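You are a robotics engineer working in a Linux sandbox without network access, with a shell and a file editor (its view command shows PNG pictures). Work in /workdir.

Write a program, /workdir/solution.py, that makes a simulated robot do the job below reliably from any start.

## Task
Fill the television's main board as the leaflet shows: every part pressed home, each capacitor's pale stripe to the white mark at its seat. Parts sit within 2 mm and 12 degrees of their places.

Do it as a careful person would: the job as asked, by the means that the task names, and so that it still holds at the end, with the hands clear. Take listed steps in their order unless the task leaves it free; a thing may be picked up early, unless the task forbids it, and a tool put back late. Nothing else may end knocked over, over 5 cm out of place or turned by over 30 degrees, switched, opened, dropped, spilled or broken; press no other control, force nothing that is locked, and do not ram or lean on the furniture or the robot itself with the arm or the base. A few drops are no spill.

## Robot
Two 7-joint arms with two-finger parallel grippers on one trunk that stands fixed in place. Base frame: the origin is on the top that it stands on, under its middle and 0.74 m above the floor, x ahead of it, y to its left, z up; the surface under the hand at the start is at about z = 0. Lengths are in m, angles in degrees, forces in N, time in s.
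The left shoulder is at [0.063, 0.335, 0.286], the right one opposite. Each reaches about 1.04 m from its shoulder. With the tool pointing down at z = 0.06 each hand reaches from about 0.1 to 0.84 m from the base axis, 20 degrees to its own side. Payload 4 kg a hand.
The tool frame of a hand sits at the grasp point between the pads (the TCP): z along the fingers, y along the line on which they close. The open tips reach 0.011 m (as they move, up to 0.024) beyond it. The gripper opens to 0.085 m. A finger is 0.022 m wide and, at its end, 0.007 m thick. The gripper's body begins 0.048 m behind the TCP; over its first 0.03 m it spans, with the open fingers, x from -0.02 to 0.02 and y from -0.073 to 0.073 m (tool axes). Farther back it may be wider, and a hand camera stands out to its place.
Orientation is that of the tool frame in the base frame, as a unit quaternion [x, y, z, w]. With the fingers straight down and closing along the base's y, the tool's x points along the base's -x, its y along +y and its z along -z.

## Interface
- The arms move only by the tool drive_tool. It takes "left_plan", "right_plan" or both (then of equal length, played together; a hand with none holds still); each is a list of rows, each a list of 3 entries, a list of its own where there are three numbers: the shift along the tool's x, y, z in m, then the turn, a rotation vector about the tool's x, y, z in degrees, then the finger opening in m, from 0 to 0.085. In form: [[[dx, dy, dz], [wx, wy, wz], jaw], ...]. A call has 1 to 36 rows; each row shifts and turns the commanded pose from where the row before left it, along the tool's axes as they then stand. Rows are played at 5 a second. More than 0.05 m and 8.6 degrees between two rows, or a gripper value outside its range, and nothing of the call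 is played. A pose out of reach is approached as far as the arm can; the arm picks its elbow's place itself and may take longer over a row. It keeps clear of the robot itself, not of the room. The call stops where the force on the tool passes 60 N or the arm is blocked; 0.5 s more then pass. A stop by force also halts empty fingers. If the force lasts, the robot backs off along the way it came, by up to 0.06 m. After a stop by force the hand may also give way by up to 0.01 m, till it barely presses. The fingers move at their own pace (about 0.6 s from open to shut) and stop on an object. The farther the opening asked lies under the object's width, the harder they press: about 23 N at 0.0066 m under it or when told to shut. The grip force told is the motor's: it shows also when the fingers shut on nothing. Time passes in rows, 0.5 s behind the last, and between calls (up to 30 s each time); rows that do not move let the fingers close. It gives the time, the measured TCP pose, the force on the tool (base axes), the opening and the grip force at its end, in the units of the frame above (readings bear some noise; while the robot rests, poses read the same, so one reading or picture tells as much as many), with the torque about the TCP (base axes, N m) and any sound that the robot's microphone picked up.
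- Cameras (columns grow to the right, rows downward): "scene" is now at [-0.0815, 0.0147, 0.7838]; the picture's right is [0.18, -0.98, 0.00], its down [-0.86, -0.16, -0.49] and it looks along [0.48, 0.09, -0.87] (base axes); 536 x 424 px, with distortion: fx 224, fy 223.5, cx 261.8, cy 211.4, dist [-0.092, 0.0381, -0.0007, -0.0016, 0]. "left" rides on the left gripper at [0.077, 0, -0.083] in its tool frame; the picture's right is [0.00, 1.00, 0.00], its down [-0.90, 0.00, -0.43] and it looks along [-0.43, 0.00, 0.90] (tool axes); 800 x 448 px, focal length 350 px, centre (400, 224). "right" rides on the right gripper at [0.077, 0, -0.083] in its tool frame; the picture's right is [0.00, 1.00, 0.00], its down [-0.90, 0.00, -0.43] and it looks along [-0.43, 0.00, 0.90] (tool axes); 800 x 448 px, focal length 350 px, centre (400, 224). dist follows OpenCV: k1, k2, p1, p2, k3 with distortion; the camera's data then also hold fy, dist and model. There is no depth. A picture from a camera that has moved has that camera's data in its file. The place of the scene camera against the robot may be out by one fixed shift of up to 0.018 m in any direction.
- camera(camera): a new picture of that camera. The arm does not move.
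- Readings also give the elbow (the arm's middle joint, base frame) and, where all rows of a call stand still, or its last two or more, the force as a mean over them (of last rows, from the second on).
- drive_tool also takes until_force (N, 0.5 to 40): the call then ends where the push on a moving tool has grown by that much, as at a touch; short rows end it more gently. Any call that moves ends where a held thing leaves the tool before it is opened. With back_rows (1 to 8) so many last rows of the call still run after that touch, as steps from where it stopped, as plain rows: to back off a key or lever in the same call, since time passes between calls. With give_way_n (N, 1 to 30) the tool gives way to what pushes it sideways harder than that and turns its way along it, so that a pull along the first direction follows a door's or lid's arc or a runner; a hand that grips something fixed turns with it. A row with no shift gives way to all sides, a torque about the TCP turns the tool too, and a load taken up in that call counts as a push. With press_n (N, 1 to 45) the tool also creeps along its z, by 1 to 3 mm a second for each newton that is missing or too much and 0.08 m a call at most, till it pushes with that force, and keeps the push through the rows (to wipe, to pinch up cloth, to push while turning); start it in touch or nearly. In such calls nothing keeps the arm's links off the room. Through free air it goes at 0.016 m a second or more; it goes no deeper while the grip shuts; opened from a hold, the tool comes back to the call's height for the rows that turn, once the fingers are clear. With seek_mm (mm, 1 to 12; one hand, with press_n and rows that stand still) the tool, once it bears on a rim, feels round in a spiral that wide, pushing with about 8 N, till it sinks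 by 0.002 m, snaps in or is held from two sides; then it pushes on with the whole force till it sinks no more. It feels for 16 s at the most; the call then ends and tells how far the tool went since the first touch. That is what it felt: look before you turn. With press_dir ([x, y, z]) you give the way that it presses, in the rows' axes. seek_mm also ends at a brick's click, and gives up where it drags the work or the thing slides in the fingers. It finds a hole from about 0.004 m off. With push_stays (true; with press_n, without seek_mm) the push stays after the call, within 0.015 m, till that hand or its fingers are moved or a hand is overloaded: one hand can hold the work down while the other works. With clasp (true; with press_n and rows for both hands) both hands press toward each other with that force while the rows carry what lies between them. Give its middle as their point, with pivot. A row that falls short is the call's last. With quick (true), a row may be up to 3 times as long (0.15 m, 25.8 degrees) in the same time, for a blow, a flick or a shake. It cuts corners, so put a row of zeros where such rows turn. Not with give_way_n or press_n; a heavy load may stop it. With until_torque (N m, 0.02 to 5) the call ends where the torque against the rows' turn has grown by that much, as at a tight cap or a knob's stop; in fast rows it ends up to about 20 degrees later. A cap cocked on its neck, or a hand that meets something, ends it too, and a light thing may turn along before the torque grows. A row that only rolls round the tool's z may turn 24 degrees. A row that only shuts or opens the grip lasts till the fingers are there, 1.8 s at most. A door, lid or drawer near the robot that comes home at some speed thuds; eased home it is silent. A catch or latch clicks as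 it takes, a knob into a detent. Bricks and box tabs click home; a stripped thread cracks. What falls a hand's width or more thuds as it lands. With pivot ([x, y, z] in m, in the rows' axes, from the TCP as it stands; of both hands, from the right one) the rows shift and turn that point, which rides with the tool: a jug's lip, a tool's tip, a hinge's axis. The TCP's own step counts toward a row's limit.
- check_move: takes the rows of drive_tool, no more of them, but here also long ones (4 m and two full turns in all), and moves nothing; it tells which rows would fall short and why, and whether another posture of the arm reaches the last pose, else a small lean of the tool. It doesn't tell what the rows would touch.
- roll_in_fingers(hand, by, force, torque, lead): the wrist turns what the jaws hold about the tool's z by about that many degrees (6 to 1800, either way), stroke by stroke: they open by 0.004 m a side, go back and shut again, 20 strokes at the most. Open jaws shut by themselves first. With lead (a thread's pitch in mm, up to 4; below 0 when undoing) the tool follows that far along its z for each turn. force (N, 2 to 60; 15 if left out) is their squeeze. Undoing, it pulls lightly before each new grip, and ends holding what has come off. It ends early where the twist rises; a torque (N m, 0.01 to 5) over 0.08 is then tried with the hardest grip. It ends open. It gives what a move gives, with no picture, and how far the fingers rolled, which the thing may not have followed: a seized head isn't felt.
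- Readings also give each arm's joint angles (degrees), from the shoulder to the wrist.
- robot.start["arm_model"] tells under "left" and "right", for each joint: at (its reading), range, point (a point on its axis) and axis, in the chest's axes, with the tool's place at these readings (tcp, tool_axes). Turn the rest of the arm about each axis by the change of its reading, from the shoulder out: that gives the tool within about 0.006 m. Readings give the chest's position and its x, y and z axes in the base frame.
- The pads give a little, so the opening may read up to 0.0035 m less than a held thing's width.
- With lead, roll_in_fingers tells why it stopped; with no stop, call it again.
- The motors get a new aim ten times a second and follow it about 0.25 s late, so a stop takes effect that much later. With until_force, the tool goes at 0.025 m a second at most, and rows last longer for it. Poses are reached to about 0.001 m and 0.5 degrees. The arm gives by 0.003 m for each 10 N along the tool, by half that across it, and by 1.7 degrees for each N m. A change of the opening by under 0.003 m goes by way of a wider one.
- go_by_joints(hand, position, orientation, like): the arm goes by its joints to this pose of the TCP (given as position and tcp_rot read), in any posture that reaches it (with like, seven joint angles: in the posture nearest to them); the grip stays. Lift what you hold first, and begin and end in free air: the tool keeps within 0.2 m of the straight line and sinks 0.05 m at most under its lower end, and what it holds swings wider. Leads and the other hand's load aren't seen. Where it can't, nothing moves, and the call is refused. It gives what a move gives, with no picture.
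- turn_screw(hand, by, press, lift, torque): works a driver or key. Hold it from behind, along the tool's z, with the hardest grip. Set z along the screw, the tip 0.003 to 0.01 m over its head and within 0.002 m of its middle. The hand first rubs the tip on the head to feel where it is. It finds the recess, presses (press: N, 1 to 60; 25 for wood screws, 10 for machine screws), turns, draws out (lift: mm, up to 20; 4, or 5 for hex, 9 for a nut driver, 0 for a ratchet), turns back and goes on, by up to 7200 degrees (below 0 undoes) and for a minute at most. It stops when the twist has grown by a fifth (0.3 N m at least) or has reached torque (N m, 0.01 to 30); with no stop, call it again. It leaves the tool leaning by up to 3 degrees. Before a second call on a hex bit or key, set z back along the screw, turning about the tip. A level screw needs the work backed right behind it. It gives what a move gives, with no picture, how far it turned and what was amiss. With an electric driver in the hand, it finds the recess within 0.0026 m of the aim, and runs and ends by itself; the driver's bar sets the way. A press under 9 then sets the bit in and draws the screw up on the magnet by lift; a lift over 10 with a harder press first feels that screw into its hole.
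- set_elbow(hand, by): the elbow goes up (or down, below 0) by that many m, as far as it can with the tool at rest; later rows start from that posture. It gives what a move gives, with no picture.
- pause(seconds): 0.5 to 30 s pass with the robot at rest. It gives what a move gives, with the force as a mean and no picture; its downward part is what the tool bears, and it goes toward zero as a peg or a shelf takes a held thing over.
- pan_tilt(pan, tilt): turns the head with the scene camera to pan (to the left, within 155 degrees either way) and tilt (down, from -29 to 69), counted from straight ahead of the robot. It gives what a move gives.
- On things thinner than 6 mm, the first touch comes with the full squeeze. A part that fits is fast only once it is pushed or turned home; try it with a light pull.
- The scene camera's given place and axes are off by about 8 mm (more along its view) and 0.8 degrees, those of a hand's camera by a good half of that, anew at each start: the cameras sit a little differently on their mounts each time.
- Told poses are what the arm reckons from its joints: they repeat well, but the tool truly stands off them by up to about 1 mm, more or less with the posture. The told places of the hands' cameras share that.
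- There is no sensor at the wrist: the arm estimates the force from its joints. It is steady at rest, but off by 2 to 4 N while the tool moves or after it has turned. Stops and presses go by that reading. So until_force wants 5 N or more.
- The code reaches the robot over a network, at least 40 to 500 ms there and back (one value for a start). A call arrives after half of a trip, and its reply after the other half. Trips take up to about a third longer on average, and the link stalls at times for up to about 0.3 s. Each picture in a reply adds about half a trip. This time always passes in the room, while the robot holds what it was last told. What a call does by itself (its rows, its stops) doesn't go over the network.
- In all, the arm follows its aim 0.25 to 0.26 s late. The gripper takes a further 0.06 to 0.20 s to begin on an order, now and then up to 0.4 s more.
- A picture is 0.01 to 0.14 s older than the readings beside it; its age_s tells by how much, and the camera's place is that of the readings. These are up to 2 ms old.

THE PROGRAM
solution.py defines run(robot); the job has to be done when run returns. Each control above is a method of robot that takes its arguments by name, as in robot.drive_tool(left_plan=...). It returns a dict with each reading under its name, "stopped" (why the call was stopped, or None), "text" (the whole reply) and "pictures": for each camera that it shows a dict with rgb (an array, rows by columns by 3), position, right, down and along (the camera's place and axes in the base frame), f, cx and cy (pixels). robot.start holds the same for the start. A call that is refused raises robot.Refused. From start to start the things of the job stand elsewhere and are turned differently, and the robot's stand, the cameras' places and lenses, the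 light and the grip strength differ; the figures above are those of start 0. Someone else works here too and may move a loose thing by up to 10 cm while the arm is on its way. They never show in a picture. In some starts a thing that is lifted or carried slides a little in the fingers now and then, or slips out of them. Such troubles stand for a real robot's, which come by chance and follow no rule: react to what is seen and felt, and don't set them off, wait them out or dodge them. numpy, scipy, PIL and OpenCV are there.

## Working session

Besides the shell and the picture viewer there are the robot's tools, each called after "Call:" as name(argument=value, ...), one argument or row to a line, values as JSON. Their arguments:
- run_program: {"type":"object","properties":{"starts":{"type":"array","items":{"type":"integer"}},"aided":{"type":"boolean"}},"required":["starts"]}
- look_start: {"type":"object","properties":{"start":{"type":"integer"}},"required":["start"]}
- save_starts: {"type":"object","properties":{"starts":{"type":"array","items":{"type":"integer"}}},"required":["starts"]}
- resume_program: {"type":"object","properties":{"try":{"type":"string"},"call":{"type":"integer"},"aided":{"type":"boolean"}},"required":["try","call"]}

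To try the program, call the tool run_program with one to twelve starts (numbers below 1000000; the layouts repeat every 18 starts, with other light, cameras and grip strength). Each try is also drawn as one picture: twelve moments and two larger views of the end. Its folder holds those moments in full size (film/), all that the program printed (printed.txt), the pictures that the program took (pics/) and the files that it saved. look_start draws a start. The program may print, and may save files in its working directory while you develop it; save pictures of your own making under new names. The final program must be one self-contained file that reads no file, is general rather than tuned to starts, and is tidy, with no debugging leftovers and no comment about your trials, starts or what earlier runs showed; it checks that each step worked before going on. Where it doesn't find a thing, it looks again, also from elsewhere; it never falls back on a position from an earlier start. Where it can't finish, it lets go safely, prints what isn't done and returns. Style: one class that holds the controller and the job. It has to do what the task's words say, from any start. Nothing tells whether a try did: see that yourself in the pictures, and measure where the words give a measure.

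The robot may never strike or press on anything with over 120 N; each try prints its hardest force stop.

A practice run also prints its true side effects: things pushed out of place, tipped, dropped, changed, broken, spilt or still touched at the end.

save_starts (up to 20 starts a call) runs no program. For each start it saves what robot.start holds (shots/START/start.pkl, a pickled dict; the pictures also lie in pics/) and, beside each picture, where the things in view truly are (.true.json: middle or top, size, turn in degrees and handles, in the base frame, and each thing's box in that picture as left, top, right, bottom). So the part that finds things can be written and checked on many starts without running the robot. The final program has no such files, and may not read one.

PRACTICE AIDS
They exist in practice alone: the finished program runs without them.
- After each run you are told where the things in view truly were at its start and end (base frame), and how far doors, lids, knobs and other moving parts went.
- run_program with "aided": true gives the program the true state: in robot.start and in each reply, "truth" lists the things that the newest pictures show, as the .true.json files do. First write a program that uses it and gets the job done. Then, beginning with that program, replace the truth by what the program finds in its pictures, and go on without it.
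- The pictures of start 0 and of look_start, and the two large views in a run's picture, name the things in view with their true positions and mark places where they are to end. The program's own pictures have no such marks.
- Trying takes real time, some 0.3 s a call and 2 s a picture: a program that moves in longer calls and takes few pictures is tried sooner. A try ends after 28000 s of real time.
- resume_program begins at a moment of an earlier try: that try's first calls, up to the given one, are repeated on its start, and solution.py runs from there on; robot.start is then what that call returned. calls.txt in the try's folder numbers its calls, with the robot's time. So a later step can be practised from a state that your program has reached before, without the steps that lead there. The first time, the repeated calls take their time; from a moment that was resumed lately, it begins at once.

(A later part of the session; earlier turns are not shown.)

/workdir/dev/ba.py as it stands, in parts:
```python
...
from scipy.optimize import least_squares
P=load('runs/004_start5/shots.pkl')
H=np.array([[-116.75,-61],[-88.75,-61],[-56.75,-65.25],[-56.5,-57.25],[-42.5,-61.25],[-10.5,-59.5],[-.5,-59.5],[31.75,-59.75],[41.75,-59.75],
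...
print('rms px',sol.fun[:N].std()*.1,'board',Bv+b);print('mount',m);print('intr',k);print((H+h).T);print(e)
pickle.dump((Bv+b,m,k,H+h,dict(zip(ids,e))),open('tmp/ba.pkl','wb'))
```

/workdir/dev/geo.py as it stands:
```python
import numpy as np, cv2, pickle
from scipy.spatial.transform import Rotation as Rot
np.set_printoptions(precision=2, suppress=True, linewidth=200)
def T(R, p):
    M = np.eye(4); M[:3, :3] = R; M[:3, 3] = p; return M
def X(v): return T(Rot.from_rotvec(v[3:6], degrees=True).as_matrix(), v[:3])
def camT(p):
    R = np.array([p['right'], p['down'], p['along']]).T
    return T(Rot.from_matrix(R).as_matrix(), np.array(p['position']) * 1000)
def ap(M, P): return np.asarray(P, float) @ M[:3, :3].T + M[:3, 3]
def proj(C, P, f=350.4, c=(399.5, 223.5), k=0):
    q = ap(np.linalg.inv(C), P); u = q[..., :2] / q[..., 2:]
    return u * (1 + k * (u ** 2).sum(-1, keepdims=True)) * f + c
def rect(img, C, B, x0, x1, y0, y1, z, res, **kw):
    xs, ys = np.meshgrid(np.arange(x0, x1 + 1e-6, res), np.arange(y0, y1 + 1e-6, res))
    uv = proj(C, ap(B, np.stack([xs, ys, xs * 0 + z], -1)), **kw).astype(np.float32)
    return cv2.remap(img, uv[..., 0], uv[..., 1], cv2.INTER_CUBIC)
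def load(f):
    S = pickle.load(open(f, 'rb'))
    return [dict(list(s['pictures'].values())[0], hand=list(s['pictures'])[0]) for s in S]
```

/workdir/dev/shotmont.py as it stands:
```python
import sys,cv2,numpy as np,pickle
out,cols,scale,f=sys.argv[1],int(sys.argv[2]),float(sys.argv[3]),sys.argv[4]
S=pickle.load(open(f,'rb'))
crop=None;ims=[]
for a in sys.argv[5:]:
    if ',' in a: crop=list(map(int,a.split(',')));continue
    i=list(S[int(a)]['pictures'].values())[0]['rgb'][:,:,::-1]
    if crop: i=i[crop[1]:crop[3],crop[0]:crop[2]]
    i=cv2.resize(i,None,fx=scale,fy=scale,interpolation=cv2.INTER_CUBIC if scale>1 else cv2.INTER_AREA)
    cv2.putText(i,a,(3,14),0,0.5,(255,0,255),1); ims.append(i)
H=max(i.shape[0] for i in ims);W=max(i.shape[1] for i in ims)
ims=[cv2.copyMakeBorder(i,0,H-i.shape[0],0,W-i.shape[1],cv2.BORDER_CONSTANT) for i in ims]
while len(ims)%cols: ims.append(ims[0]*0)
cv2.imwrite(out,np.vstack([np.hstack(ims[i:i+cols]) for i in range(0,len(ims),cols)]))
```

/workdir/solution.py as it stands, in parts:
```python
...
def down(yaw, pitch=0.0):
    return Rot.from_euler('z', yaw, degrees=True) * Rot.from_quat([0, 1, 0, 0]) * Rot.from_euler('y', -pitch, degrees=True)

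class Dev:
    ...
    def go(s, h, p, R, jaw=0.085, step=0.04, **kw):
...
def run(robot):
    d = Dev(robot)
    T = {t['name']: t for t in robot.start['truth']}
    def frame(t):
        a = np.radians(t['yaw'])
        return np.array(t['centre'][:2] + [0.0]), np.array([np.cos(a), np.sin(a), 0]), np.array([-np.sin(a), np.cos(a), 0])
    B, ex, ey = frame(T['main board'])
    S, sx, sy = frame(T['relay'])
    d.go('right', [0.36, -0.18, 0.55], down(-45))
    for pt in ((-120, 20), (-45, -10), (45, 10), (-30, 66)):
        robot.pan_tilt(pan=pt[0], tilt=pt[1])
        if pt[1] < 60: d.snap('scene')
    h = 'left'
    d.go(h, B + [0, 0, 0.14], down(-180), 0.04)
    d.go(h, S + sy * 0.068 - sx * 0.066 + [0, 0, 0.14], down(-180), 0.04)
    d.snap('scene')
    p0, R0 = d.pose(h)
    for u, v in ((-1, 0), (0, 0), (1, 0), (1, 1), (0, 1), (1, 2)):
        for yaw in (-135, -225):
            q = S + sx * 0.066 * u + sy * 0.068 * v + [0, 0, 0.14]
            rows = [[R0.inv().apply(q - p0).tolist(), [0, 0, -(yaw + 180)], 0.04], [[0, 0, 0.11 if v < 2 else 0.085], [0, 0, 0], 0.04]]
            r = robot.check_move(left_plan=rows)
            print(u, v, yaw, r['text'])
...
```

View /workdir/tmp/a.png

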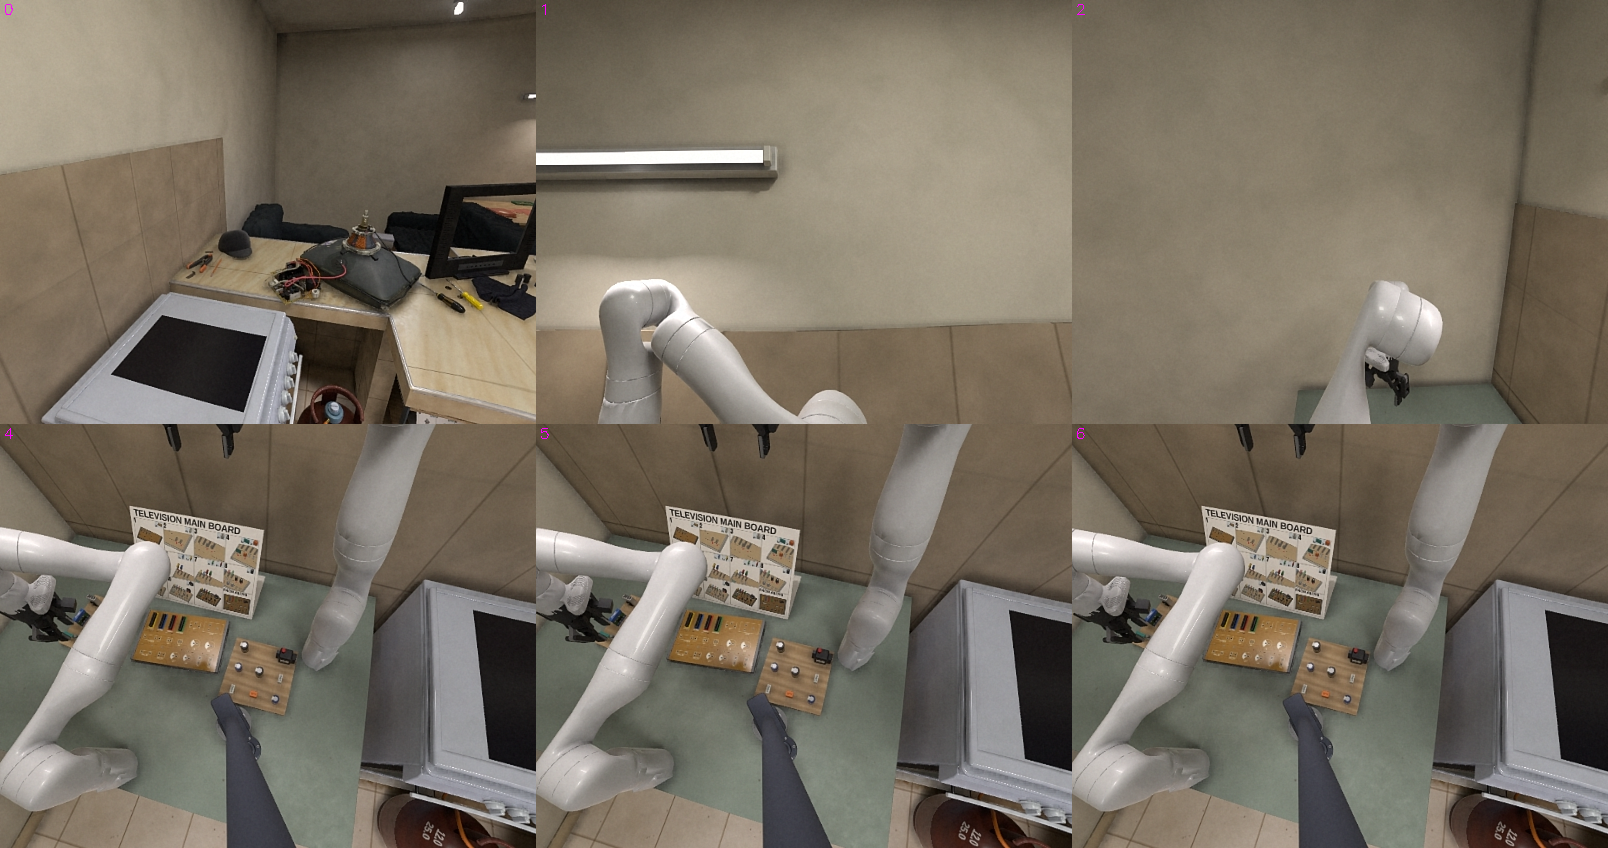

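```bash
cd /workdir; python3 - <<'EOF'
s=open('solution.py').read()
s=s.replace("[0.36, -0.18, 0.55], down(-45)","[0.33, -0.21, 0.48], down(-45)")
s=s.replace("((-120, 20), (-45, -10), (45, 10), (-30, 66))","((-30, 66),)")
s=s.replace("    h = 'left'\n","    h = 'left'\n    d.go(h, [0.42, 0.3, 0.25], down(-90), 0.04)\n")
open('solution.py','w').write(s)
EOF
```

```text
(no output)
```

Call:
run_program(
  starts=[9],
  aided=true,
)

```text
start 9: the program ran to its end; ended at 31 s after 28 calls; force stops 0; side effects: none; picture: runs/007_start9/film.png
truly, at the start (base frame, m): main board middle [0.325, 0.026, 0.015], turned -129.0 degrees; fuse carrier middle [0.094, -0.043, 0.018], turned -135.0 degrees; fuse carrier middle [0.049, -0.185, 0.018], turned -135.0 degrees; coil can middle [0.417, 0.261, 0.021], turned -142.0 degrees; coil can middle [0.511, 0.249, 0.021], turned -142.0 degrees; relay middle [0.047, -0.09, 0.021], turned -135.0 degrees; delay line middle [0.521, 0.343, 0.024], turned -142.0 degrees; short capacitor middle [0.142, -0.091, 0.025], turned -135.0 degrees; short capacitor middle [0.001, -0.136, 0.025], turned -135.0 degrees; yellow signal card middle [0.502, 0.155, 0.031], turned -142.0 degrees; blue signal card middle [0.563, 0.29, 0.031], turned -142.0 degrees; red signal card middle [0.553, 0.196, 0.031], turned -142.0 degrees; green signal card middle [0.459, 0.208, 0.031], turned -142.0 degrees; tall capacitor middle [0.095, -0.138, 0.03], turned -135.0 degrees; tall capacitor middle [0.19, -0.139, 0.03], turned -135.0 degrees; tuner can middle [0.469, 0.302, 0.035], turned -142.0 degrees
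truly, at the end (base frame, m): main board middle [0.325, 0.026, 0.015], turned -129.0 degrees; fuse carrier middle [0.094, -0.043, 0.018], turned -135.0 degrees; fuse carrier middle [0.049, -0.185, 0.018], turned -135.0 degrees; coil can middle [0.417, 0.261, 0.021], turned -142.0 degrees; coil can middle [0.511, 0.249, 0.021], turned -142.0 degrees; relay middle [0.047, -0.09, 0.021], turned -135.0 degrees; delay line middle [0.521, 0.343, 0.024], turned -142.0 degrees; short capacitor middle [0.142, -0.091, 0.025], turned -135.0 degrees; short capacitor middle [0.001, -0.136, 0.025], turned -135.0 degrees; yellow signal card middle [0.502, 0.155, 0.031], turned -142.0 degrees; blue signal card middle [0.563, 0.29, 0.031], turned -142.0 degrees; red signal card middle [0.553, 0.196, 0.031], turned -142.0 degrees; green signal card middle [0.459, 0.208, 0.031], turned -142.0 degrees; tall capacitor middle [0.095, -0.138, 0.03], turned -135.0 degrees; tall capacitor middle [0.19, -0.139, 0.03], turned -135.0 degrees; tuner can middle [0.469, 0.302, 0.035], turned -142.0 degrees
0.6, 3.5, 0.0] pics [] t 10.5 real 2.4
go left [ 0.1418 -0.0914  0.14  ] err [-0.3523  0.6142 -0.3   ] [0.1146 0.2292 0.    ] None [82.9, 27.5, 5.5, 104.5, -3.1, 48.2, -76.0] F [0.4, 2.1, -0.6] pics [] t 12.3 real 1.1
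snap 0 scene real 1.3
-1 0 -135 every row is in reach
-1 0 -225 every row is in reach
0 0 -135 every row is in reach
0 0 -225 every row is in reach
1 0 -135 every row is in reach
1 0 -225 every row is in reach
1 1 -135 every row is in reach
1 1 -225 every row is in reach
0 1 -135 every row is in reach
0 1 -225 every row is in reach
1 2 -135 left hand would fall short: row 1, 2 (row 1: the arm would meet the other arm; short by 0.012 m and 4.0 degrees; no clear posture reaches the last pose from here; it does with the tool turned by [-11.0, -11.0, 0.0] degrees about the base axes)
1 2 -225 left hand would fall short: row 1, 2 (row 1: the arm would meet the other arm; short by 0.02 m and 6.0 degrees; no clear posture reaches the last pose from here; it does with the tool turned by [-15.0, 0.0, 0.0] degrees about the base axes)
go left [ 0.0937 -0.0433  0.11  ] err [ 0.031 -0.969 -0.4  ] [ 0.1679 -0.1936  0.178 ] None [79.1, 26.0, -7.4, 115.7, 5.2, 38.9, -44.6] F [1.4, 2.8, 0.2] pics [] t 16.3 real 1.4
[0.1001, 0.151, 0.664]
go left [ 0.047 -0.09   0.11 ] err [0.  0.3 0.6] [-0.1497 -0.062   0.0282] None [86.2, 29.9, -7.4, 107.8, 5.1, 42.6, -51.3] F [0.0, 2.3, 0.2] pics [] t 17.5 real 0.7
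[0.0793, 0.122, 0.6509]
go left [ 0.0003 -0.1367  0.11  ] err [-0.031 -0.331 -0.2  ] [-0.1058 -0.0438 -0.0282] None [108.5, 35.1, 17.3, 98.6, -13.3, 48.2, -130.4] F [1.1, 3.6, 0.0] pics [] t 20.5 real 1.9
[-0.0121, 0.098, 0.6291]
snap 1 scene real 0.7
go left [ 0.0484 -0.1848  0.11  ] err [ 0.0858  0.8523 -0.9   ] [ 0.3614  0.0257 -0.0282] None [101.3, 39.8, 16.9, 89.0, -13.7, 53.4, -124.9] F [0.2, 3.9, 1.3] pics [] t 21.7 real 0.6
[0.0121, 0.063, 0.608]
snap 2 scene real 0.7
go left [ 0.0951 -0.1381  0.11  ] err [ 0.2167 -0.5167  0.9   ] [-0.1241  0.2995  0.178 ] None [81.5, 34.7, -6.2, 98.1, 4.9, 47.2, -44.8] F [0.8, 2.3, 1.1] pics [] t 24.9 real 1.7
[0.101, 0.0949, 0.6321]
go left [ 0.0965 -0.2328  0.11  ] err [-0.1975  7.7356 -0.7   ] [-0.1317  0.3179  7.5502] None [95.1, 44.3, 16.0, 79.2, -12.7, 58.3, -114.2] F [0.7, 2.4, 1.0] pics [] t 27.9 real 1.8
[0.039, 0.035, 0.586]
snap 3 scene real 0.9
go left [0.325 0.026 0.14 ] err [-0.7  1.3 -0.3] [-0.2292 -0.1146 -0.1146] None [53.5, 24.6, 6.7, 109.6, -4.2, 45.9, -44.6] F [1.0, 2.6, 0.3] pics [] t 30.6 real 1.6
```

```bash
cd /workdir; cut -c1-320 runs/007_start9/printed.txt | sed 's/pics \[\]//' | grep -v snap | head -17; python3 dev/shotmont.py tmp/a.png 3 1 runs/007_start9/shots.pkl 1 2 3
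```

```text
go right [ 0.33 -0.21  0.48] err [-0.5  0.1 -0.3] [ 0.1059 -0.0439  0.178 ] None [26.5, -1.1, 2.6, 75.9, 0.1, 105.4, 111.0] F [-0.4, 1.1, 3.7]  t 2.1 real 1.1
go left [0.42 0.3  0.25] err [-0.4 -0.5  0. ] [0.     0.     0.3242] None [34.8, 11.8, 36.4, 106.5, -7.8, 64.2, -85.3] F [0.4, 1.8, -0.1]  t 6.8 real 1.5
go left [0.325 0.026 0.14 ] err [ 1.4  0.7 -0.9] [-0.1146 -0.1146 -0.4584] None [54.4, 24.9, 8.1, 109.3, -4.8, 46.1, -44.1] F [0.6, 3.5, 0.0]  t 10.5 real 2.4
go left [ 0.1418 -0.0914  0.14  ] err [-0.3523  0.6142 -0.3   ] [0.1146 0.2292 0.    ] None [82.9, 27.5, 5.5, 104.5, -3.1, 48.2, -76.0] F [0.4, 2.1, -0.6]  t 12.3 real 1.1
-1 0 -135 every row is in reach
-1 0 -225 every row is in reach
0 0 -135 every row is in reach
0 0 -225 every row is in reach
1 0 -135 every row is in reach
1 0 -225 every row is in reach
1 1 -135 every row is in reach
1 1 -225 every row is in reach
0 1 -135 every row is in reach
0 1 -225 every row is in reach
1 2 -135 left hand would fall short: row 1, 2 (row 1: the arm would meet the other arm; short by 0.012 m and 4.0 degrees; no clear posture reaches the last pose from here; it does with the tool turned by [-11.0, -11.0, 0.0] degrees about the base axes)
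1 2 -225 left hand would fall short: row 1, 2 (row 1: the arm would meet the other arm; short by 0.02 m and 6.0 degrees; no clear posture reaches the last pose from here; it does with the tool turned by [-15.0, 0.0, 0.0] degrees about the base axes)
go left [ 0.0937 -0.0433  0.11  ] err [ 0.031 -0.969 -0.4  ] [ 0.1679 -0.1936  0.178 ] None [79.1, 26.0, -7.4, 115.7, 5.2, 38.9, -44.6] F [1.4, 2.8, 0.2]  t 16.3 real 1.4
```

View /workdir/tmp/a.png

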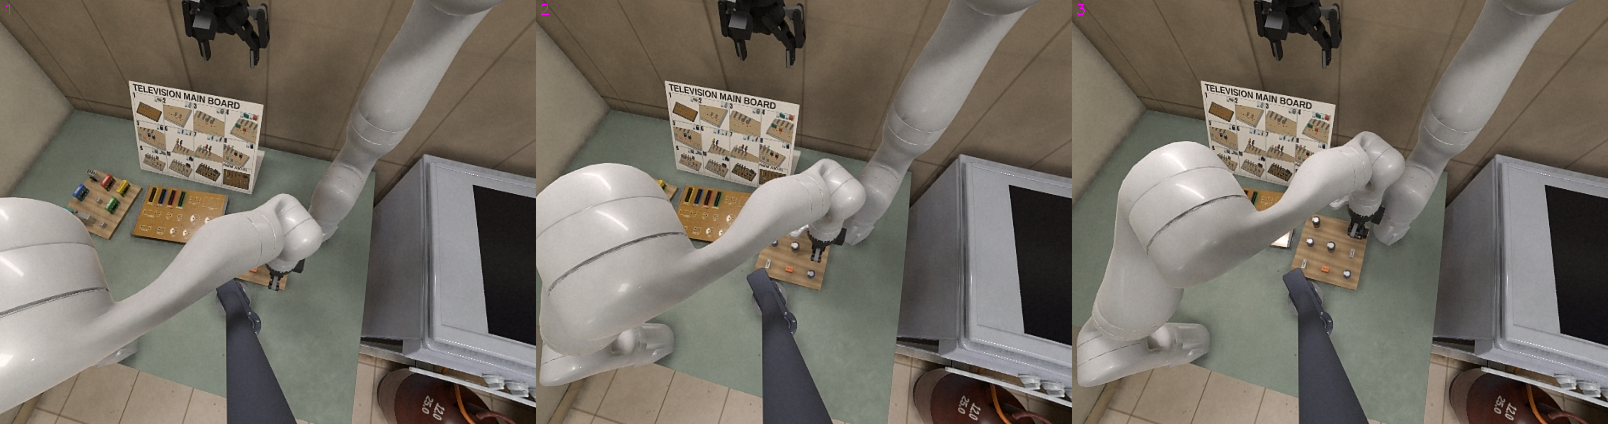

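```bash
cd /workdir; cat > tmp/t3.py <<'EOF'
import sys; sys.path.insert(0,'dev')
from geo import *
from scipy.optimize import least_squares
from scipy.ndimage import map_coordinates, gaussian_filter1d
P=load('runs/004_start5/shots.pkl')
Bv,m,k,H,e=pickle.load(open('tmp/ba.pkl','rb'))
def cam(i):
    a=int(P[i]['hand']=='right'); return camT(P[i])@X(m[a]),dict(f=350.4+k[a,0],c=(399.5+k[a,1],223.5+k[a,2]))
def pts(v):
    x,y,z,yaw,a,b=v; t=np.linspace(-.9,.9,25); o=np.ones(25)
    Q=np.concatenate([np.c_[t*a,o*b],np.c_[t*a,-o*b],np.c_[o*a,t*b],np.c_[-o*a,t*b]]);D=np.repeat([[1,0],[1,0],[0,1],[0,1]],25,0)
    M=X(np.array([x,y,z,0,0,yaw]));return ap(M,np.c_[Q,0*Q[:,0]]),ap(M,np.c_[Q+D,0*Q[:,0]])
for v,ids in (([569,336,15,-135,104,107],range(13,20)),([182,-69,15,-135,104,107],range(27,33))):
    v=np.array(v,float)
    for rad in (10,4,2,2):
        obs=[]
        for i in ids:
            C,kw=cam(i);A,B=pts(v);a=proj(C,A,**kw);t=proj(C,B,**kw)-a;n=np.c_[-t[:,1],t[:,0]];n/=np.linalg.norm(n,axis=1)[:,None]
            s=np.arange(-rad-2,rad+2.01,.1);U=a[:,None]+s[None,:,None]*n[:,None]
            g=map_coordinates(P[i]['rgb'][:,:,0].astype(float),[U[...,1],U[...,0]],order=1)
            d=abs(gaussian_filter1d(g,7,axis=1,order=1))[:,20:-20];j=d.argmax(1)
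            ok=(d.max(1)>.5)
            obs.append((C,kw,a+s[20:-20][j][:,None]*n,n,ok))
        f=lambda v:np.concatenate([((proj(C,pts(v)[0],**kw)-u)*n).sum(1)[ok] for C,kw,u,n,ok in obs])
        r=least_squares(f,v,loss='cauchy',f_scale=rad/5);v=r.x;print(v,np.median(abs(r.fun)))
EOF
python3 tmp/t3.py
```

```text
[ 569.86  335.82   11.13 -135.04  103.21  103.43] 0.42428379600816535
[ 569.99  335.72   11.01 -135.06  103.22  103.28] 0.35018323966445186
[ 569.99  335.74   10.96 -135.06  103.21  103.28] 0.30933634305590174
[ 569.99  335.73   10.97 -135.06  103.21  103.28] 0.30488187192198934
[ 181.74  -69.33   11.7  -135.52  102.99  103.14] 0.4652993022552321
[ 181.82  -69.36   11.66 -135.52  102.96  103.02] 0.40357181552281574
[ 181.89  -69.32   11.77 -135.52  102.87  103.01] 0.38450091052642194
[ 181.89  -69.33   11.76 -135.52  102.87  103.02] 0.38744795081641176
```

```bash
cd /workdir; mkdir -p src; cat > src/a_geom.py <<'EOF'
"""Fills the television's main board in the order of the leaflet.

Lengths are in millimetres and angles in degrees; a pose is a 4 x 4 matrix.
"""
from types import SimpleNamespace as Record

import cv2
import numpy as np
from numpy.linalg import inv, norm
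from scipy.optimize import least_squares
from scipy.spatial.transform import Rotation


# ---------------------------------------------------------------- poses and pictures

def pose(shift=(0, 0, 0), turn=(0, 0, 0)):
    """The pose with this origin and this rotation vector."""
    matrix = np.eye(4)
    matrix[:3, :3] = cv2.Rodrigues(np.radians(np.asarray(turn, float)))[0]
    matrix[:3, 3] = shift
    return matrix


def level(x, y, z, yaw=0.0):
    return pose((x, y, z), (0, 0, yaw))


def yaw_of(matrix):
    return np.degrees(np.arctan2(matrix[1, 0], matrix[0, 0]))


def turn_of(matrix):
    return Rotation.from_matrix(matrix[:3, :3]).as_rotvec(degrees=True)


def wrap(angle, period=360):
    return (angle + period / 2) % period - period / 2


def apply(matrix, points):
    return np.asarray(points, float) @ matrix[:3, :3].T + matrix[:3, 3]


def project(view, points, camera=None):
    """The pixels at which the view shows these points."""
    seen = apply(inv(view.camera if camera is None else camera), points)
    return seen[..., :2] / np.maximum(seen[..., 2:], 1.0) * view.focal + view.centre


def sample(image, pixels):
    pixels = pixels.astype(np.float32)
    return cv2.remap(image, pixels[..., 0], pixels[..., 1], cv2.INTER_LINEAR, borderMode=cv2.BORDER_REPLICATE)


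def in_frame(view, pixels, margin=3):
    size = np.array(view.rgb.shape[1::-1])
    return ((pixels >= margin) & (pixels < size - 1 - margin)).all(-1)


def grid(half_x, half_y, step):
    """Points of the plane z = 0 round the origin; rows go along y, columns along x."""
    x, y = (np.arange(-round(half / step), round(half / step) + 1) * step for half in (half_x, half_y))
    x, y = np.meshgrid(x, y)
    return np.stack([x, y, 0 * x], -1)


def peak_offset(before, peak, after):
    return 0.5 * (before - after) / np.minimum(before + after - 2 * peak, -1e-9)

EOF
cat > src/c_board.py <<'EOF'

# ---------------------------------------------------------------- seeing the board

def pad_template(step, slot=0.0):
    """A hole in its tinned ring, and the mask that ends within the ring."""
    x, y, _ = np.moveaxis(grid(3.2, 3.2 + slot, step), -1, 0)
    radius = (abs(x) ** 2.6 + np.maximum(abs(y) - slot, 0) ** 2.6) ** (1 / 2.6)
    return cv2.GaussianBlur(np.float32(radius > 1.8), (0, 0), 0.4 / step), np.float32(radius < 2.8)


def search_board(view):
    """The board's rough pose from the pattern of its holes, wherever it lies in the view."""
    step, along = 0.6, view.camera[:3, 2]
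    points = grid(330, 330, step) + view.camera[:3, 3] + along * (BOARD_Z - view.camera[2, 3]) / along[2]
    pixels = project(view, points)
    flat = sample(view.rgb[..., 1], pixels)
    radius = norm(grid(3.6, 3.6, step), axis=-1)
    template = cv2.GaussianBlur(np.float32(np.select([radius < 2, radius < 3.2], [0, 1], 0.5)), (0, 0), 0.8)
    match = np.pad(cv2.matchTemplate(flat, template, cv2.TM_CCOEFF_NORMED), len(template) // 2)
    depth = cv2.dilate(flat, np.ones((9, 9))) - flat
    peaks = (match > 0.7) & (match == cv2.dilate(match, np.ones((7, 7)))) & (depth > 12) & in_frame(view, pixels)
    spots = (points[peaks] @ [1, 1j, 0])[np.argsort(-match[peaks])[:60]]
    holes = HOLES @ [1, 1j, 0]
    spans = holes[None] - holes[:, None]
    best, found = 0, None
    for i, first in enumerate(spots[:14]):
        for second in spots[i + 1:20]:
            span = second - first
            a, b = np.nonzero((abs(abs(spans) - abs(span)) < 1 + 0.03 * abs(span)) & (abs(spans) > 25))
            if not len(a):
                continue
            turns = np.exp(1j * np.angle(span / spans[a, b]))
            origins = (first + second) / 2 - turns * (holes[a] + holes[b]) / 2
            misses = abs((origins[:, None] + turns[:, None] * holes)[..., None] - spots).min(-1)
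            votes = np.maximum(1 - (misses / 4) ** 2, 0).sum(-1)
            k = votes.argmax()
            if votes[k] > best:
                best, found = votes[k], level(origins[k].real, origins[k].imag, BOARD_Z, np.angle(turns[k], deg=True))
    return found, best


def see_holes(view, board, reach):
    """The holes that show within reach of where this pose of the board puts them, and their pixels."""
    step, holes, pixels = 0.2, [], []
    for hole, slot in zip(HOLES, HOLE_SLOTS):
        if not in_frame(view, project(view, apply(board, hole)), 10):
            continue
        template, mask = pad_template(step, slot)
        patch = sample(view.rgb[..., 1], project(view, apply(board, hole + grid(3.2 + reach, 3.2 + slot + reach, step))))
        match = np.nan_to_num(cv2.matchTemplate(patch, template, cv2.TM_CCOEFF_NORMED, mask=mask), posinf=0, neginf=0)
        _, score, _, (x, y) = cv2.minMaxLoc(match)
        if score > 0.88 and np.ptp(patch) > 25 and min(x, y) > 0 and max(x, y) < len(match) - 1:
            shift = np.array([x + peak_offset(*match[y, x - 1:x + 2]), y + peak_offset(*match[y - 1:y + 2, x])])
            holes.append(hole)
            pixels.append(project(view, apply(board, hole + [*(shift - len(match) // 2) * step, 0])))
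    return np.reshape(holes, (-1, 3)), np.reshape(pixels, (-1, 2))


def fit_holes(view, board, slack):
    """The board's pose as this view shows it; slack tells how far each of its six freedoms may be off."""
    change = np.zeros(6)
    for reach in (3.0, 1.6, 0.8):
        holes, pixels = see_holes(view, board @ pose(change[:3], change[3:]), reach)
        if len(holes) < 3:
            return None, holes, pixels

        def misfit(c):
            return np.r_[(project(view, apply(board @ pose(c[:3], c[3:]), holes)) - pixels).ravel() / 0.2, c / slack]

        change = least_squares(misfit, change, loss="soft_l1").x
    return board @ pose(change[:3], change[3:]), holes, pixels

EOF
cat > tmp/holes.py <<'EOF'
import pickle,numpy as np
np.set_printoptions(precision=2,suppress=True,linewidth=200)
H=pickle.load(open('tmp/ba.pkl','rb'))[3]; h=H@[1,1j]
n=np.array([-114-61j,-86-61j,-54-65j,-54-57j,-40-61j,-8-59j,2-59j,34-59j,44-59j,-121-8j,-84-8j,-71-8j,-40-8j,-32-8j,-4-8j,4-8j,47-7j,57-7j,95-7j,105-7j])
a=np.linalg.lstsq(np.c_[h[:20],np.ones(20)],n,rcond=None)[0];print(abs(a[0]),np.angle(a[0],deg=True),a[1]);print(h*a[0]+a[1])
EOF
python3 tmp/holes.py
```

```text
0.9988309493756915 0.5367852336419899 (0.5154009488082985+0.6103094941299637j)
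[-114.01-60.99j  -86.01-60.99j  -54.  -65.j    -54.  -57.01j  -40.02-61.01j   -8.  -58.98j    2.01-58.99j   34.01-59.j     44.  -59.j   -121.   -8.01j  -84.   -8.02j  -71.   -8.j    -40.   -8.01j
  -32.   -7.99j   -3.98 -8.02j    4.02 -8.j     47.01 -6.99j   57.01 -7.j     94.98 -6.99j  104.99 -7.01j   20.02+55.51j   48.03+55.5j    34.03+65.04j   83.03+48.01j   83.02+66.01j  110.02+56.99j
   78.  -68.99j   78.  -52.98j  113.  -68.98j  113.  -52.99j]
```

```bash
cd /workdir; cat > dev/exp1.py <<'EOF'
import pickle, time
np.set_printoptions(precision=2, suppress=True, linewidth=200)
BOARD_Z = 18.0
HOLES = np.array([(x, y, 0.) for x, y in [(-114,-61),(-86,-61),(-54,-65),(-54,-57),(-40,-61),(-8,-59),(2,-59),(34,-59),(44,-59),(-121,-8),(-84,-8),(-71,-8),(-40,-8),(-32,-8),(-4,-8),(4,-8),(47,-7),(57,-7),(95,-7),(105,-7),(20,55.5),(48,55.5),(34,65),(83,48),(83,66),(110,57),(78,-69),(78,-53),(113,-69),(113,-53)]])
HOLE_SLOTS = [0] * 26 + [1.6] * 4
DOWN = pose(turn=(0, 180, 0))
class Dev:
    def __init__(s, robot):
        s.r = robot; s.last = robot.start; s.shots = []; s.mount = {'left': np.eye(4), 'right': np.eye(4), 'scene': np.eye(4)}; s.jaw = {'left': 85, 'right': 85}
    def tool(s, h='left'):
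        return pose(np.array(s.last[h + '_position']) * 1000, Rotation.from_quat(s.last[h + '_tcp_rot']).as_rotvec(degrees=True))
    def go(s, goal, jaw=None, h='left', step=40, still=0, tag=None, **kw):
        if jaw is not None: s.jaw[h] = jaw
        a = s.tool(h); rows = []
        if goal is not None:
            d = inv(a) @ goal; w = turn_of(d)
            n = int(max(1, np.ceil(norm(d[:3, 3]) / step), np.ceil(norm(w) / 8)))
            rows = [[(pose(turn=w * i / n)[:3, :3].T @ d[:3, 3] / n / 1000).tolist(), (w / n).tolist(), s.jaw[h] / 1000] for i in range(n)]
        rows += [[[0, 0, 0], [0, 0, 0], s.jaw[h] / 1000]] * still
        s.last = r = s.r.drive_tool(**{h + '_plan': rows}, **kw)
        extra = [l for l in r['text'].split('\n') if not l.startswith(('left_', 'right_', 'chest', 'head', 't:', 'left joints', 'right joints'))]
        if tag or extra:
            print('  ', tag, 'rel', apply(inv(s.ref), s.tool(h)[:3, 3]), 'F', r[h + '_contact_force'], 'w', r[h + '_width'], r[h + '_grip_force'], extra, r['t'])
        return r
    def snap(s, tag='', h='left'):
        r = s.r.camera(camera=h); p = r['pictures'][h]
        r['tag'] = tag; r['state'] = s.last; r['mount'] = s.mount[h]; s.shots.append(r)
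        told = pose(np.array(p['position']) * 1000, Rotation.from_matrix(np.array([p['right'], p['down'], p['along']]).T).as_rotvec(degrees=True))
        return Record(rgb=np.float32(p['rgb']), told=told, camera=told @ s.mount[h], focal=p['f'], centre=np.array([p['cx'], p['cy']]) - .5)
    def aim(s, target, dist, yaw, lean=0):
        R = level(0, 0, 0, yaw) @ DOWN @ pose(turn=(0, lean, 0))
        return pose(target) @ R @ pose((-77 + .43 * dist, 0, 83 - .903 * dist))
    def calibrate(s, B, h='left'):
        obs = []
        for dist, yaw, lean in ((240, -70, 0), (210, -135, 25), (190, -180, -8), (210, -250, 10)):
            s.go(s.aim(B[:3, 3], dist, yaw, lean), 85, h); v = s.snap('cal', h)
            b, votes = search_board(v); b, H, U = fit_holes(v, b, np.array([9, 9, 9, 2, 2, 5.]))
            print('cal', votes, len(H), b[:3, 3], turn_of(b)); obs.append((v, H, U))
        def f(x):
            e = x[10:].reshape(-1, 3)
            return np.concatenate([(project(v, apply(level(*x[6:10]), H) + k, v.told @ pose(x[:3], x[3:6])) - U).ravel() / .15 for (v, H, U), k in zip(obs, e)] + [x[10:] / .3])
        r = least_squares(f, np.r_[np.zeros(6), b[:3, 3], yaw_of(b), np.zeros(12)], loss='soft_l1'); x = r.x
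        print('mount', x, r.fun.std()); s.mount[h] = pose(x[:3], x[3:6])
        return level(*x[6:10])
    def save(s): pickle.dump(s.shots, open('shots.pkl', 'wb'))
# name, stand, cell, seat, top (on stand), width, tool yaw rel, grip depth
JOB = [('fuse', 1, (-1, -1), (78, -61), 30, 11, -90, 13), ('fuse', 1, (1, 0), (113, -61), 30, 11, -90, 13),
 ('coil', 0, (1, -1), (0, -8), 35, 14, -90, 16), ('coil', 0, (0, 0), (-36, -8), 35, 14, 0, 16),
 ('relay', 1, (0, -1), (-47, -61), 35, 16, 0, 16), ('delay', 0, (-1, -1), (-100, -61), 41, 9, 0, 20),
 ('short', 1, (-1, 0), (-3, -59), 43, 22, 0, 20), ('short', 1, (1, -1), (39, -59), 43, 22, 0, 20),
 ('yellow', 0, (1, 1), (-112, 57), 57, 12, -90, 16), ('blue', 0, (-1, 0), (-78, 57), 57, 12, -90, 16),
 ('red', 0, (0, 1), (-44, 57), 57, 12, -90, 16), ('green', 0, (1, 0), (-10, 57), 57, 12, -90, 16),
 ('tall', 1, (-1, 1), (100, -7), 53, 25, 0, 22), ('tall', 1, (0, 0), (52, -7), 53, 25, 0, 22),
 ('sink', 0, (-1, 1), (34, 60), 57, 34, -90, 20), ('tuner', 0, (0, -1), (-96, -8), 57, 16, 0, 20),
 ('line', 1, (1, 1), (97, 57), 63, 35, 0, 20)]
def run(robot):
    d = Dev(robot); d.ref = np.eye(4)
    try: job(robot, d)
    finally: d.save()
def job(robot, d):
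    T = robot.start['truth']; g = lambda n: [np.array(t['centre']) * 1000 for t in T if t['name'].startswith(n)]
    def stand(pairs):
        a = np.array([complex(*p[:2]) for p, c in pairs]); b = np.array([complex(c[0] * 66, c[1] * 68) for p, c in pairs])
        t = np.angle(((a - a.mean()) * (b - b.mean()).conj()).sum()); o = a.mean() - b.mean() * np.exp(1j * t)
        return level(o.real, o.imag, 0, np.degrees(t))
    S = [stand([(g(j[0])[0], j[2]) for j in JOB if j[0] in ('delay', 'tuner', 'yellow', 'blue', 'red', 'green')]),
         stand([(g('fuse')[0], (-1, -1)), (g('fuse')[1], (1, 0)), (g('relay')[0], (0, -1)), (g('short')[0], (-1, 0)), (g('short')[1], (1, -1)), (g('tall')[0], (0, 0)), (g('tall')[1], (-1, 1))])]
    d.go(level(330, -210, 480, -45) @ DOWN, h='right')
    B = d.calibrate(level(*g('main')[0][:2], 18))
    for name, st, cell, seat, top, w, yaw, depth in JOB:
        print(name, len(d.shots))
        G = level(0, 0, top - depth + 24, yaw) @ DOWN
        d.ref = P = S[st] @ pose((cell[0] * 66, cell[1] * 68, 0)); up = lambda z: pose((0, 0, z))
        hi = lambda M, z=115: up(z - M[2, 3]) @ M
        d.go(hi(P @ G), 70); d.snap(name + ' over')
        d.go(None, w + 16, still=1)
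        d.go(P @ G, step=15, tag='at'); d.snap(name + ' at')
        d.go(None, 0, still=2, tag='shut')
        d.go(up(10) @ P @ G, step=4, tag='pull')
        d.go(hi(P @ G, 135), tag='lifted'); d.snap(name + ' lifted')
        dz = 5 if name not in ('yellow', 'blue', 'red', 'green') else 17
        Q = lambda B: level(*apply(B, (*seat, 0))[:2], B[2, 3] - 18 + dz, yaw_of(B))
        d.ref = Q(B) @ pose(G[:3, 3])
        d.go(hi(Q(B) @ G, 135)); d.go(up(20) @ Q(B) @ G, step=20); v = d.snap(name + ' hover')
        b, H, U = fit_holes(v, B, np.array([5, 5, .5, .05, .05, 2]))
        print('   board', len(H), None if b is None else ((inv(B) @ b)[:3, 3], turn_of(inv(B) @ b)))
        if b is not None: B = level(*b[:3, 3], yaw_of(b))
        d.ref = Q(B) @ pose(G[:3, 3])
        d.go(up(10) @ Q(B) @ G, tag='near')
        d.go(up(-3) @ Q(B) @ G, step=2, until_force=6, tag='touch')
        d.go(None, still=6, press_n=12, tag='press12')
        d.go(None, still=6, press_n=25, tag='press25')
        d.go(up(5) @ d.tool(), step=3, tag='relax'); d.snap(name + ' seated')
        d.go(None, w + 8, still=2, tag='open')
        d.go(hi(d.tool()), step=20); d.snap(name + ' done')
        t = min(d.shots[-1]['truth'][1:], key=lambda t: norm(np.array(t['centre'][:2]) * 1000 - Q(B)[:2, 3]))
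        print('   truth', t['name'], apply(inv(Q(B)), np.array(t['centre']) * 1000)[:2], t['yaw'], t['tilt'], t['foot_top_z'])
EOF
cat src/a_geom.py src/c_board.py dev/exp1.py > solution.py
```

```text
(no output)
```

Call:
run_program(
  starts=[5],
  aided=true,
)

```text
start 5: the program ran to its end; ended at 518 s after 366 calls; force stops 0; side effects: none; picture: runs/008_start5/film.png
truly, at the start (base frame, m): main board middle [0.391, 0.116, 0.015], turned -133.0 degrees; fuse carrier middle [0.181, 0.025, 0.018], turned -135.0 degrees; fuse carrier middle [0.135, -0.116, 0.018], turned -135.0 degrees; coil can middle [0.474, 0.337, 0.021], turned -135.0 degrees; coil can middle [0.569, 0.336, 0.021], turned -135.0 degrees; relay middle [0.134, -0.021, 0.021], turned -135.0 degrees; delay line middle [0.568, 0.431, 0.024], turned -135.0 degrees; short capacitor middle [0.229, -0.023, 0.025], turned -135.0 degrees; short capacitor middle [0.087, -0.067, 0.025], turned -135.0 degrees; yellow signal card middle [0.571, 0.241, 0.031], turned -135.0 degrees; blue signal card middle [0.616, 0.383, 0.031], turned -135.0 degrees; red signal card middle [0.617, 0.288, 0.031], turned -135.0 degrees; green signal card middle [0.523, 0.289, 0.031], turned -135.0 degrees; tall capacitor middle [0.182, -0.069, 0.03], turned -135.0 degrees; tall capacitor middle [0.276, -0.072, 0.03], turned -135.0 degrees; tuner can middle [0.521, 0.384, 0.035], turned -135.0 degrees
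truly, at the end (base frame, m): main board middle [0.392, 0.116, 0.015], turned -134.0 degrees; fuse carrier middle [0.293, 0.102, 0.025], turned -134.0 degrees; fuse carrier middle [0.269, 0.076, 0.025], turned -134.0 degrees; coil can middle [0.385, 0.122, 0.028], turned -134.0 degrees; coil can middle [0.41, 0.148, 0.028], turned -134.0 degrees; relay middle [0.379, 0.192, 0.028], turned -134.0 degrees; delay line middle [0.416, 0.231, 0.031], turned -134.0 degrees; short capacitor middle [0.35, 0.159, 0.032], turned -134.0 degrees; short capacitor middle [0.321, 0.128, 0.032], turned -134.0 degrees; yellow signal card middle [0.508, 0.16, 0.048], turned -134.0 degrees; blue signal card middle [0.468, 0.11, 0.032], turned 46.0 degrees; red signal card middle [0.444, 0.085, 0.034], turned 46.0 degrees; green signal card middle [0.416, 0.06, 0.032], turned 46.0 degrees; tall capacitor middle [0.35, 0.084, 0.037], turned -134.0 degrees; tall capacitor middle [0.317, 0.049, 0.037], turned -134.0 degrees; tuner can middle [0.452, 0.191, 0.045], turned -134.0 degrees
on the tool changed by as much as was asked; the commanded pose now lies on the row's line, as far along as the tool got"] 448.6
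   press12 rel [ 1.34  8.13 15.77] F [-1.6, -0.1, 11.0] w 0.0339 35.6 [] 450.6
   press25 rel [ 0.96 12.74 12.57] F [-0.2, -1.0, 23.5] w 0.0339 35.9 [] 452.7
   relax rel [ 1.08 12.03 12.57] F [2.2, -2.6, 15.0] w 0.0339 35.7 [] 454.0
   open rel [ 1.07 11.74 12.47] F [-0.2, -0.3, 0.1] w 0.042 0.0 [] 456.4
   truth green signal card [-10.14  -3.6 ] 46.0 104 [0.02, 0.044]
tuner 94
   at rel [-0.31 -0.54 61.  ] F [0.7, 1.3, 0.6] w 0.0319 0.1 [] 465.3
   shut rel [ 0.4  -0.12 60.9 ] F [0.8, 1.8, 0.4] w 0.016 36.0 [] 467.6
   pull rel [-0.31  0.02 71.2 ] F [0.8, 0.6, -0.8] w 0.016 35.7 [] 469.0
   lifted rel [ -0.87  -0.68 135.3 ] F [0.4, -2.1, -1.6] w 0.016 35.7 [] 470.3
   board 1 None
   near rel [0.38 0.84 9.77] F [1.9, 0.0, -0.5] w 0.016 36.1 [] 476.0
   touch rel [0.18 1.2  7.37] F [-1.4, 0.1, 1.0] w 0.016 36.0 ["stopped in row 5 (left hand): the force on the tool changed by as much as was asked; the commanded pose now lies on the row's line, as far along as the tool got"] 477.9
   press12 rel [0.11 1.27 7.27] F [-4.0, 1.1, 11.5] w 0.016 35.7 [] 479.9
   press25 rel [-0.03  1.56  7.17] F [-5.7, 1.0, 23.2] w 0.016 35.7 [] 482.0
   relax rel [0.57 0.06 3.87] F [-3.3, 0.7, 7.6] w 0.016 35.9 [] 483.3
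   open rel [ 0.57 -0.08  3.77] F [-1.6, -0.2, -0.8] w 0.0241 0.0 [] 485.9
   truth tuner can [0.08 0.28] -134.0 1 [0.016, 0.074]
line 100
   at rel [-0.13  0.09 67.3 ] F [-2.4, -2.6, -0.4] w 0.0507 0.1 [] 494.8
   shut rel [-0.13  0.23 67.8 ] F [-2.3, -2.6, -0.4] w 0.0339 35.9 [] 497.4
   pull rel [ 0.22  0.03 76.3 ] F [-2.8, -0.5, -2.8] w 0.0339 35.7 [] 498.9
   lifted rel [ -0.56  -0.05 135.1 ] F [-2.8, -1.6, -2.9] w 0.0339 35.4 [] 500.4
   board 1 None
   near rel [-0.62  0.15 10.37] F [-1.8, 0.0, -1.6] w 0.0339 36.0 [] 506.3
   touch rel [-0.07 -0.43  7.07] F [0.8, 0.8, -3.3] w 0.0339 35.5 ["stopped in row 4 (left hand): the force on the tool changed by as much as was asked; the commanded pose now lies on the row's line, as far along as the tool got"] 508.1
   press12 rel [-0.56 -0.34  4.67] F [-2.7, 4.0, 9.3] w 0.0339 36.2 [] 510.1
   press25 rel [-0.64 -0.41  1.77] F [-6.1, 8.0, 24.7] w 0.0339 35.2 ['heard: snap'] 512.2
   relax rel [-0.57 -0.49  1.77] F [-4.1, 6.1, 14.9] w 0.0339 35.4 [] 513.5
   open rel [-0.64 -0.55  1.77] F [-0.7, 0.9, -0.4] w 0.0431 0.1 [] 516.0
   truth tall capacitor [  3.01 -64.8 ] -134.0 0 [0.014, 0.06]
```

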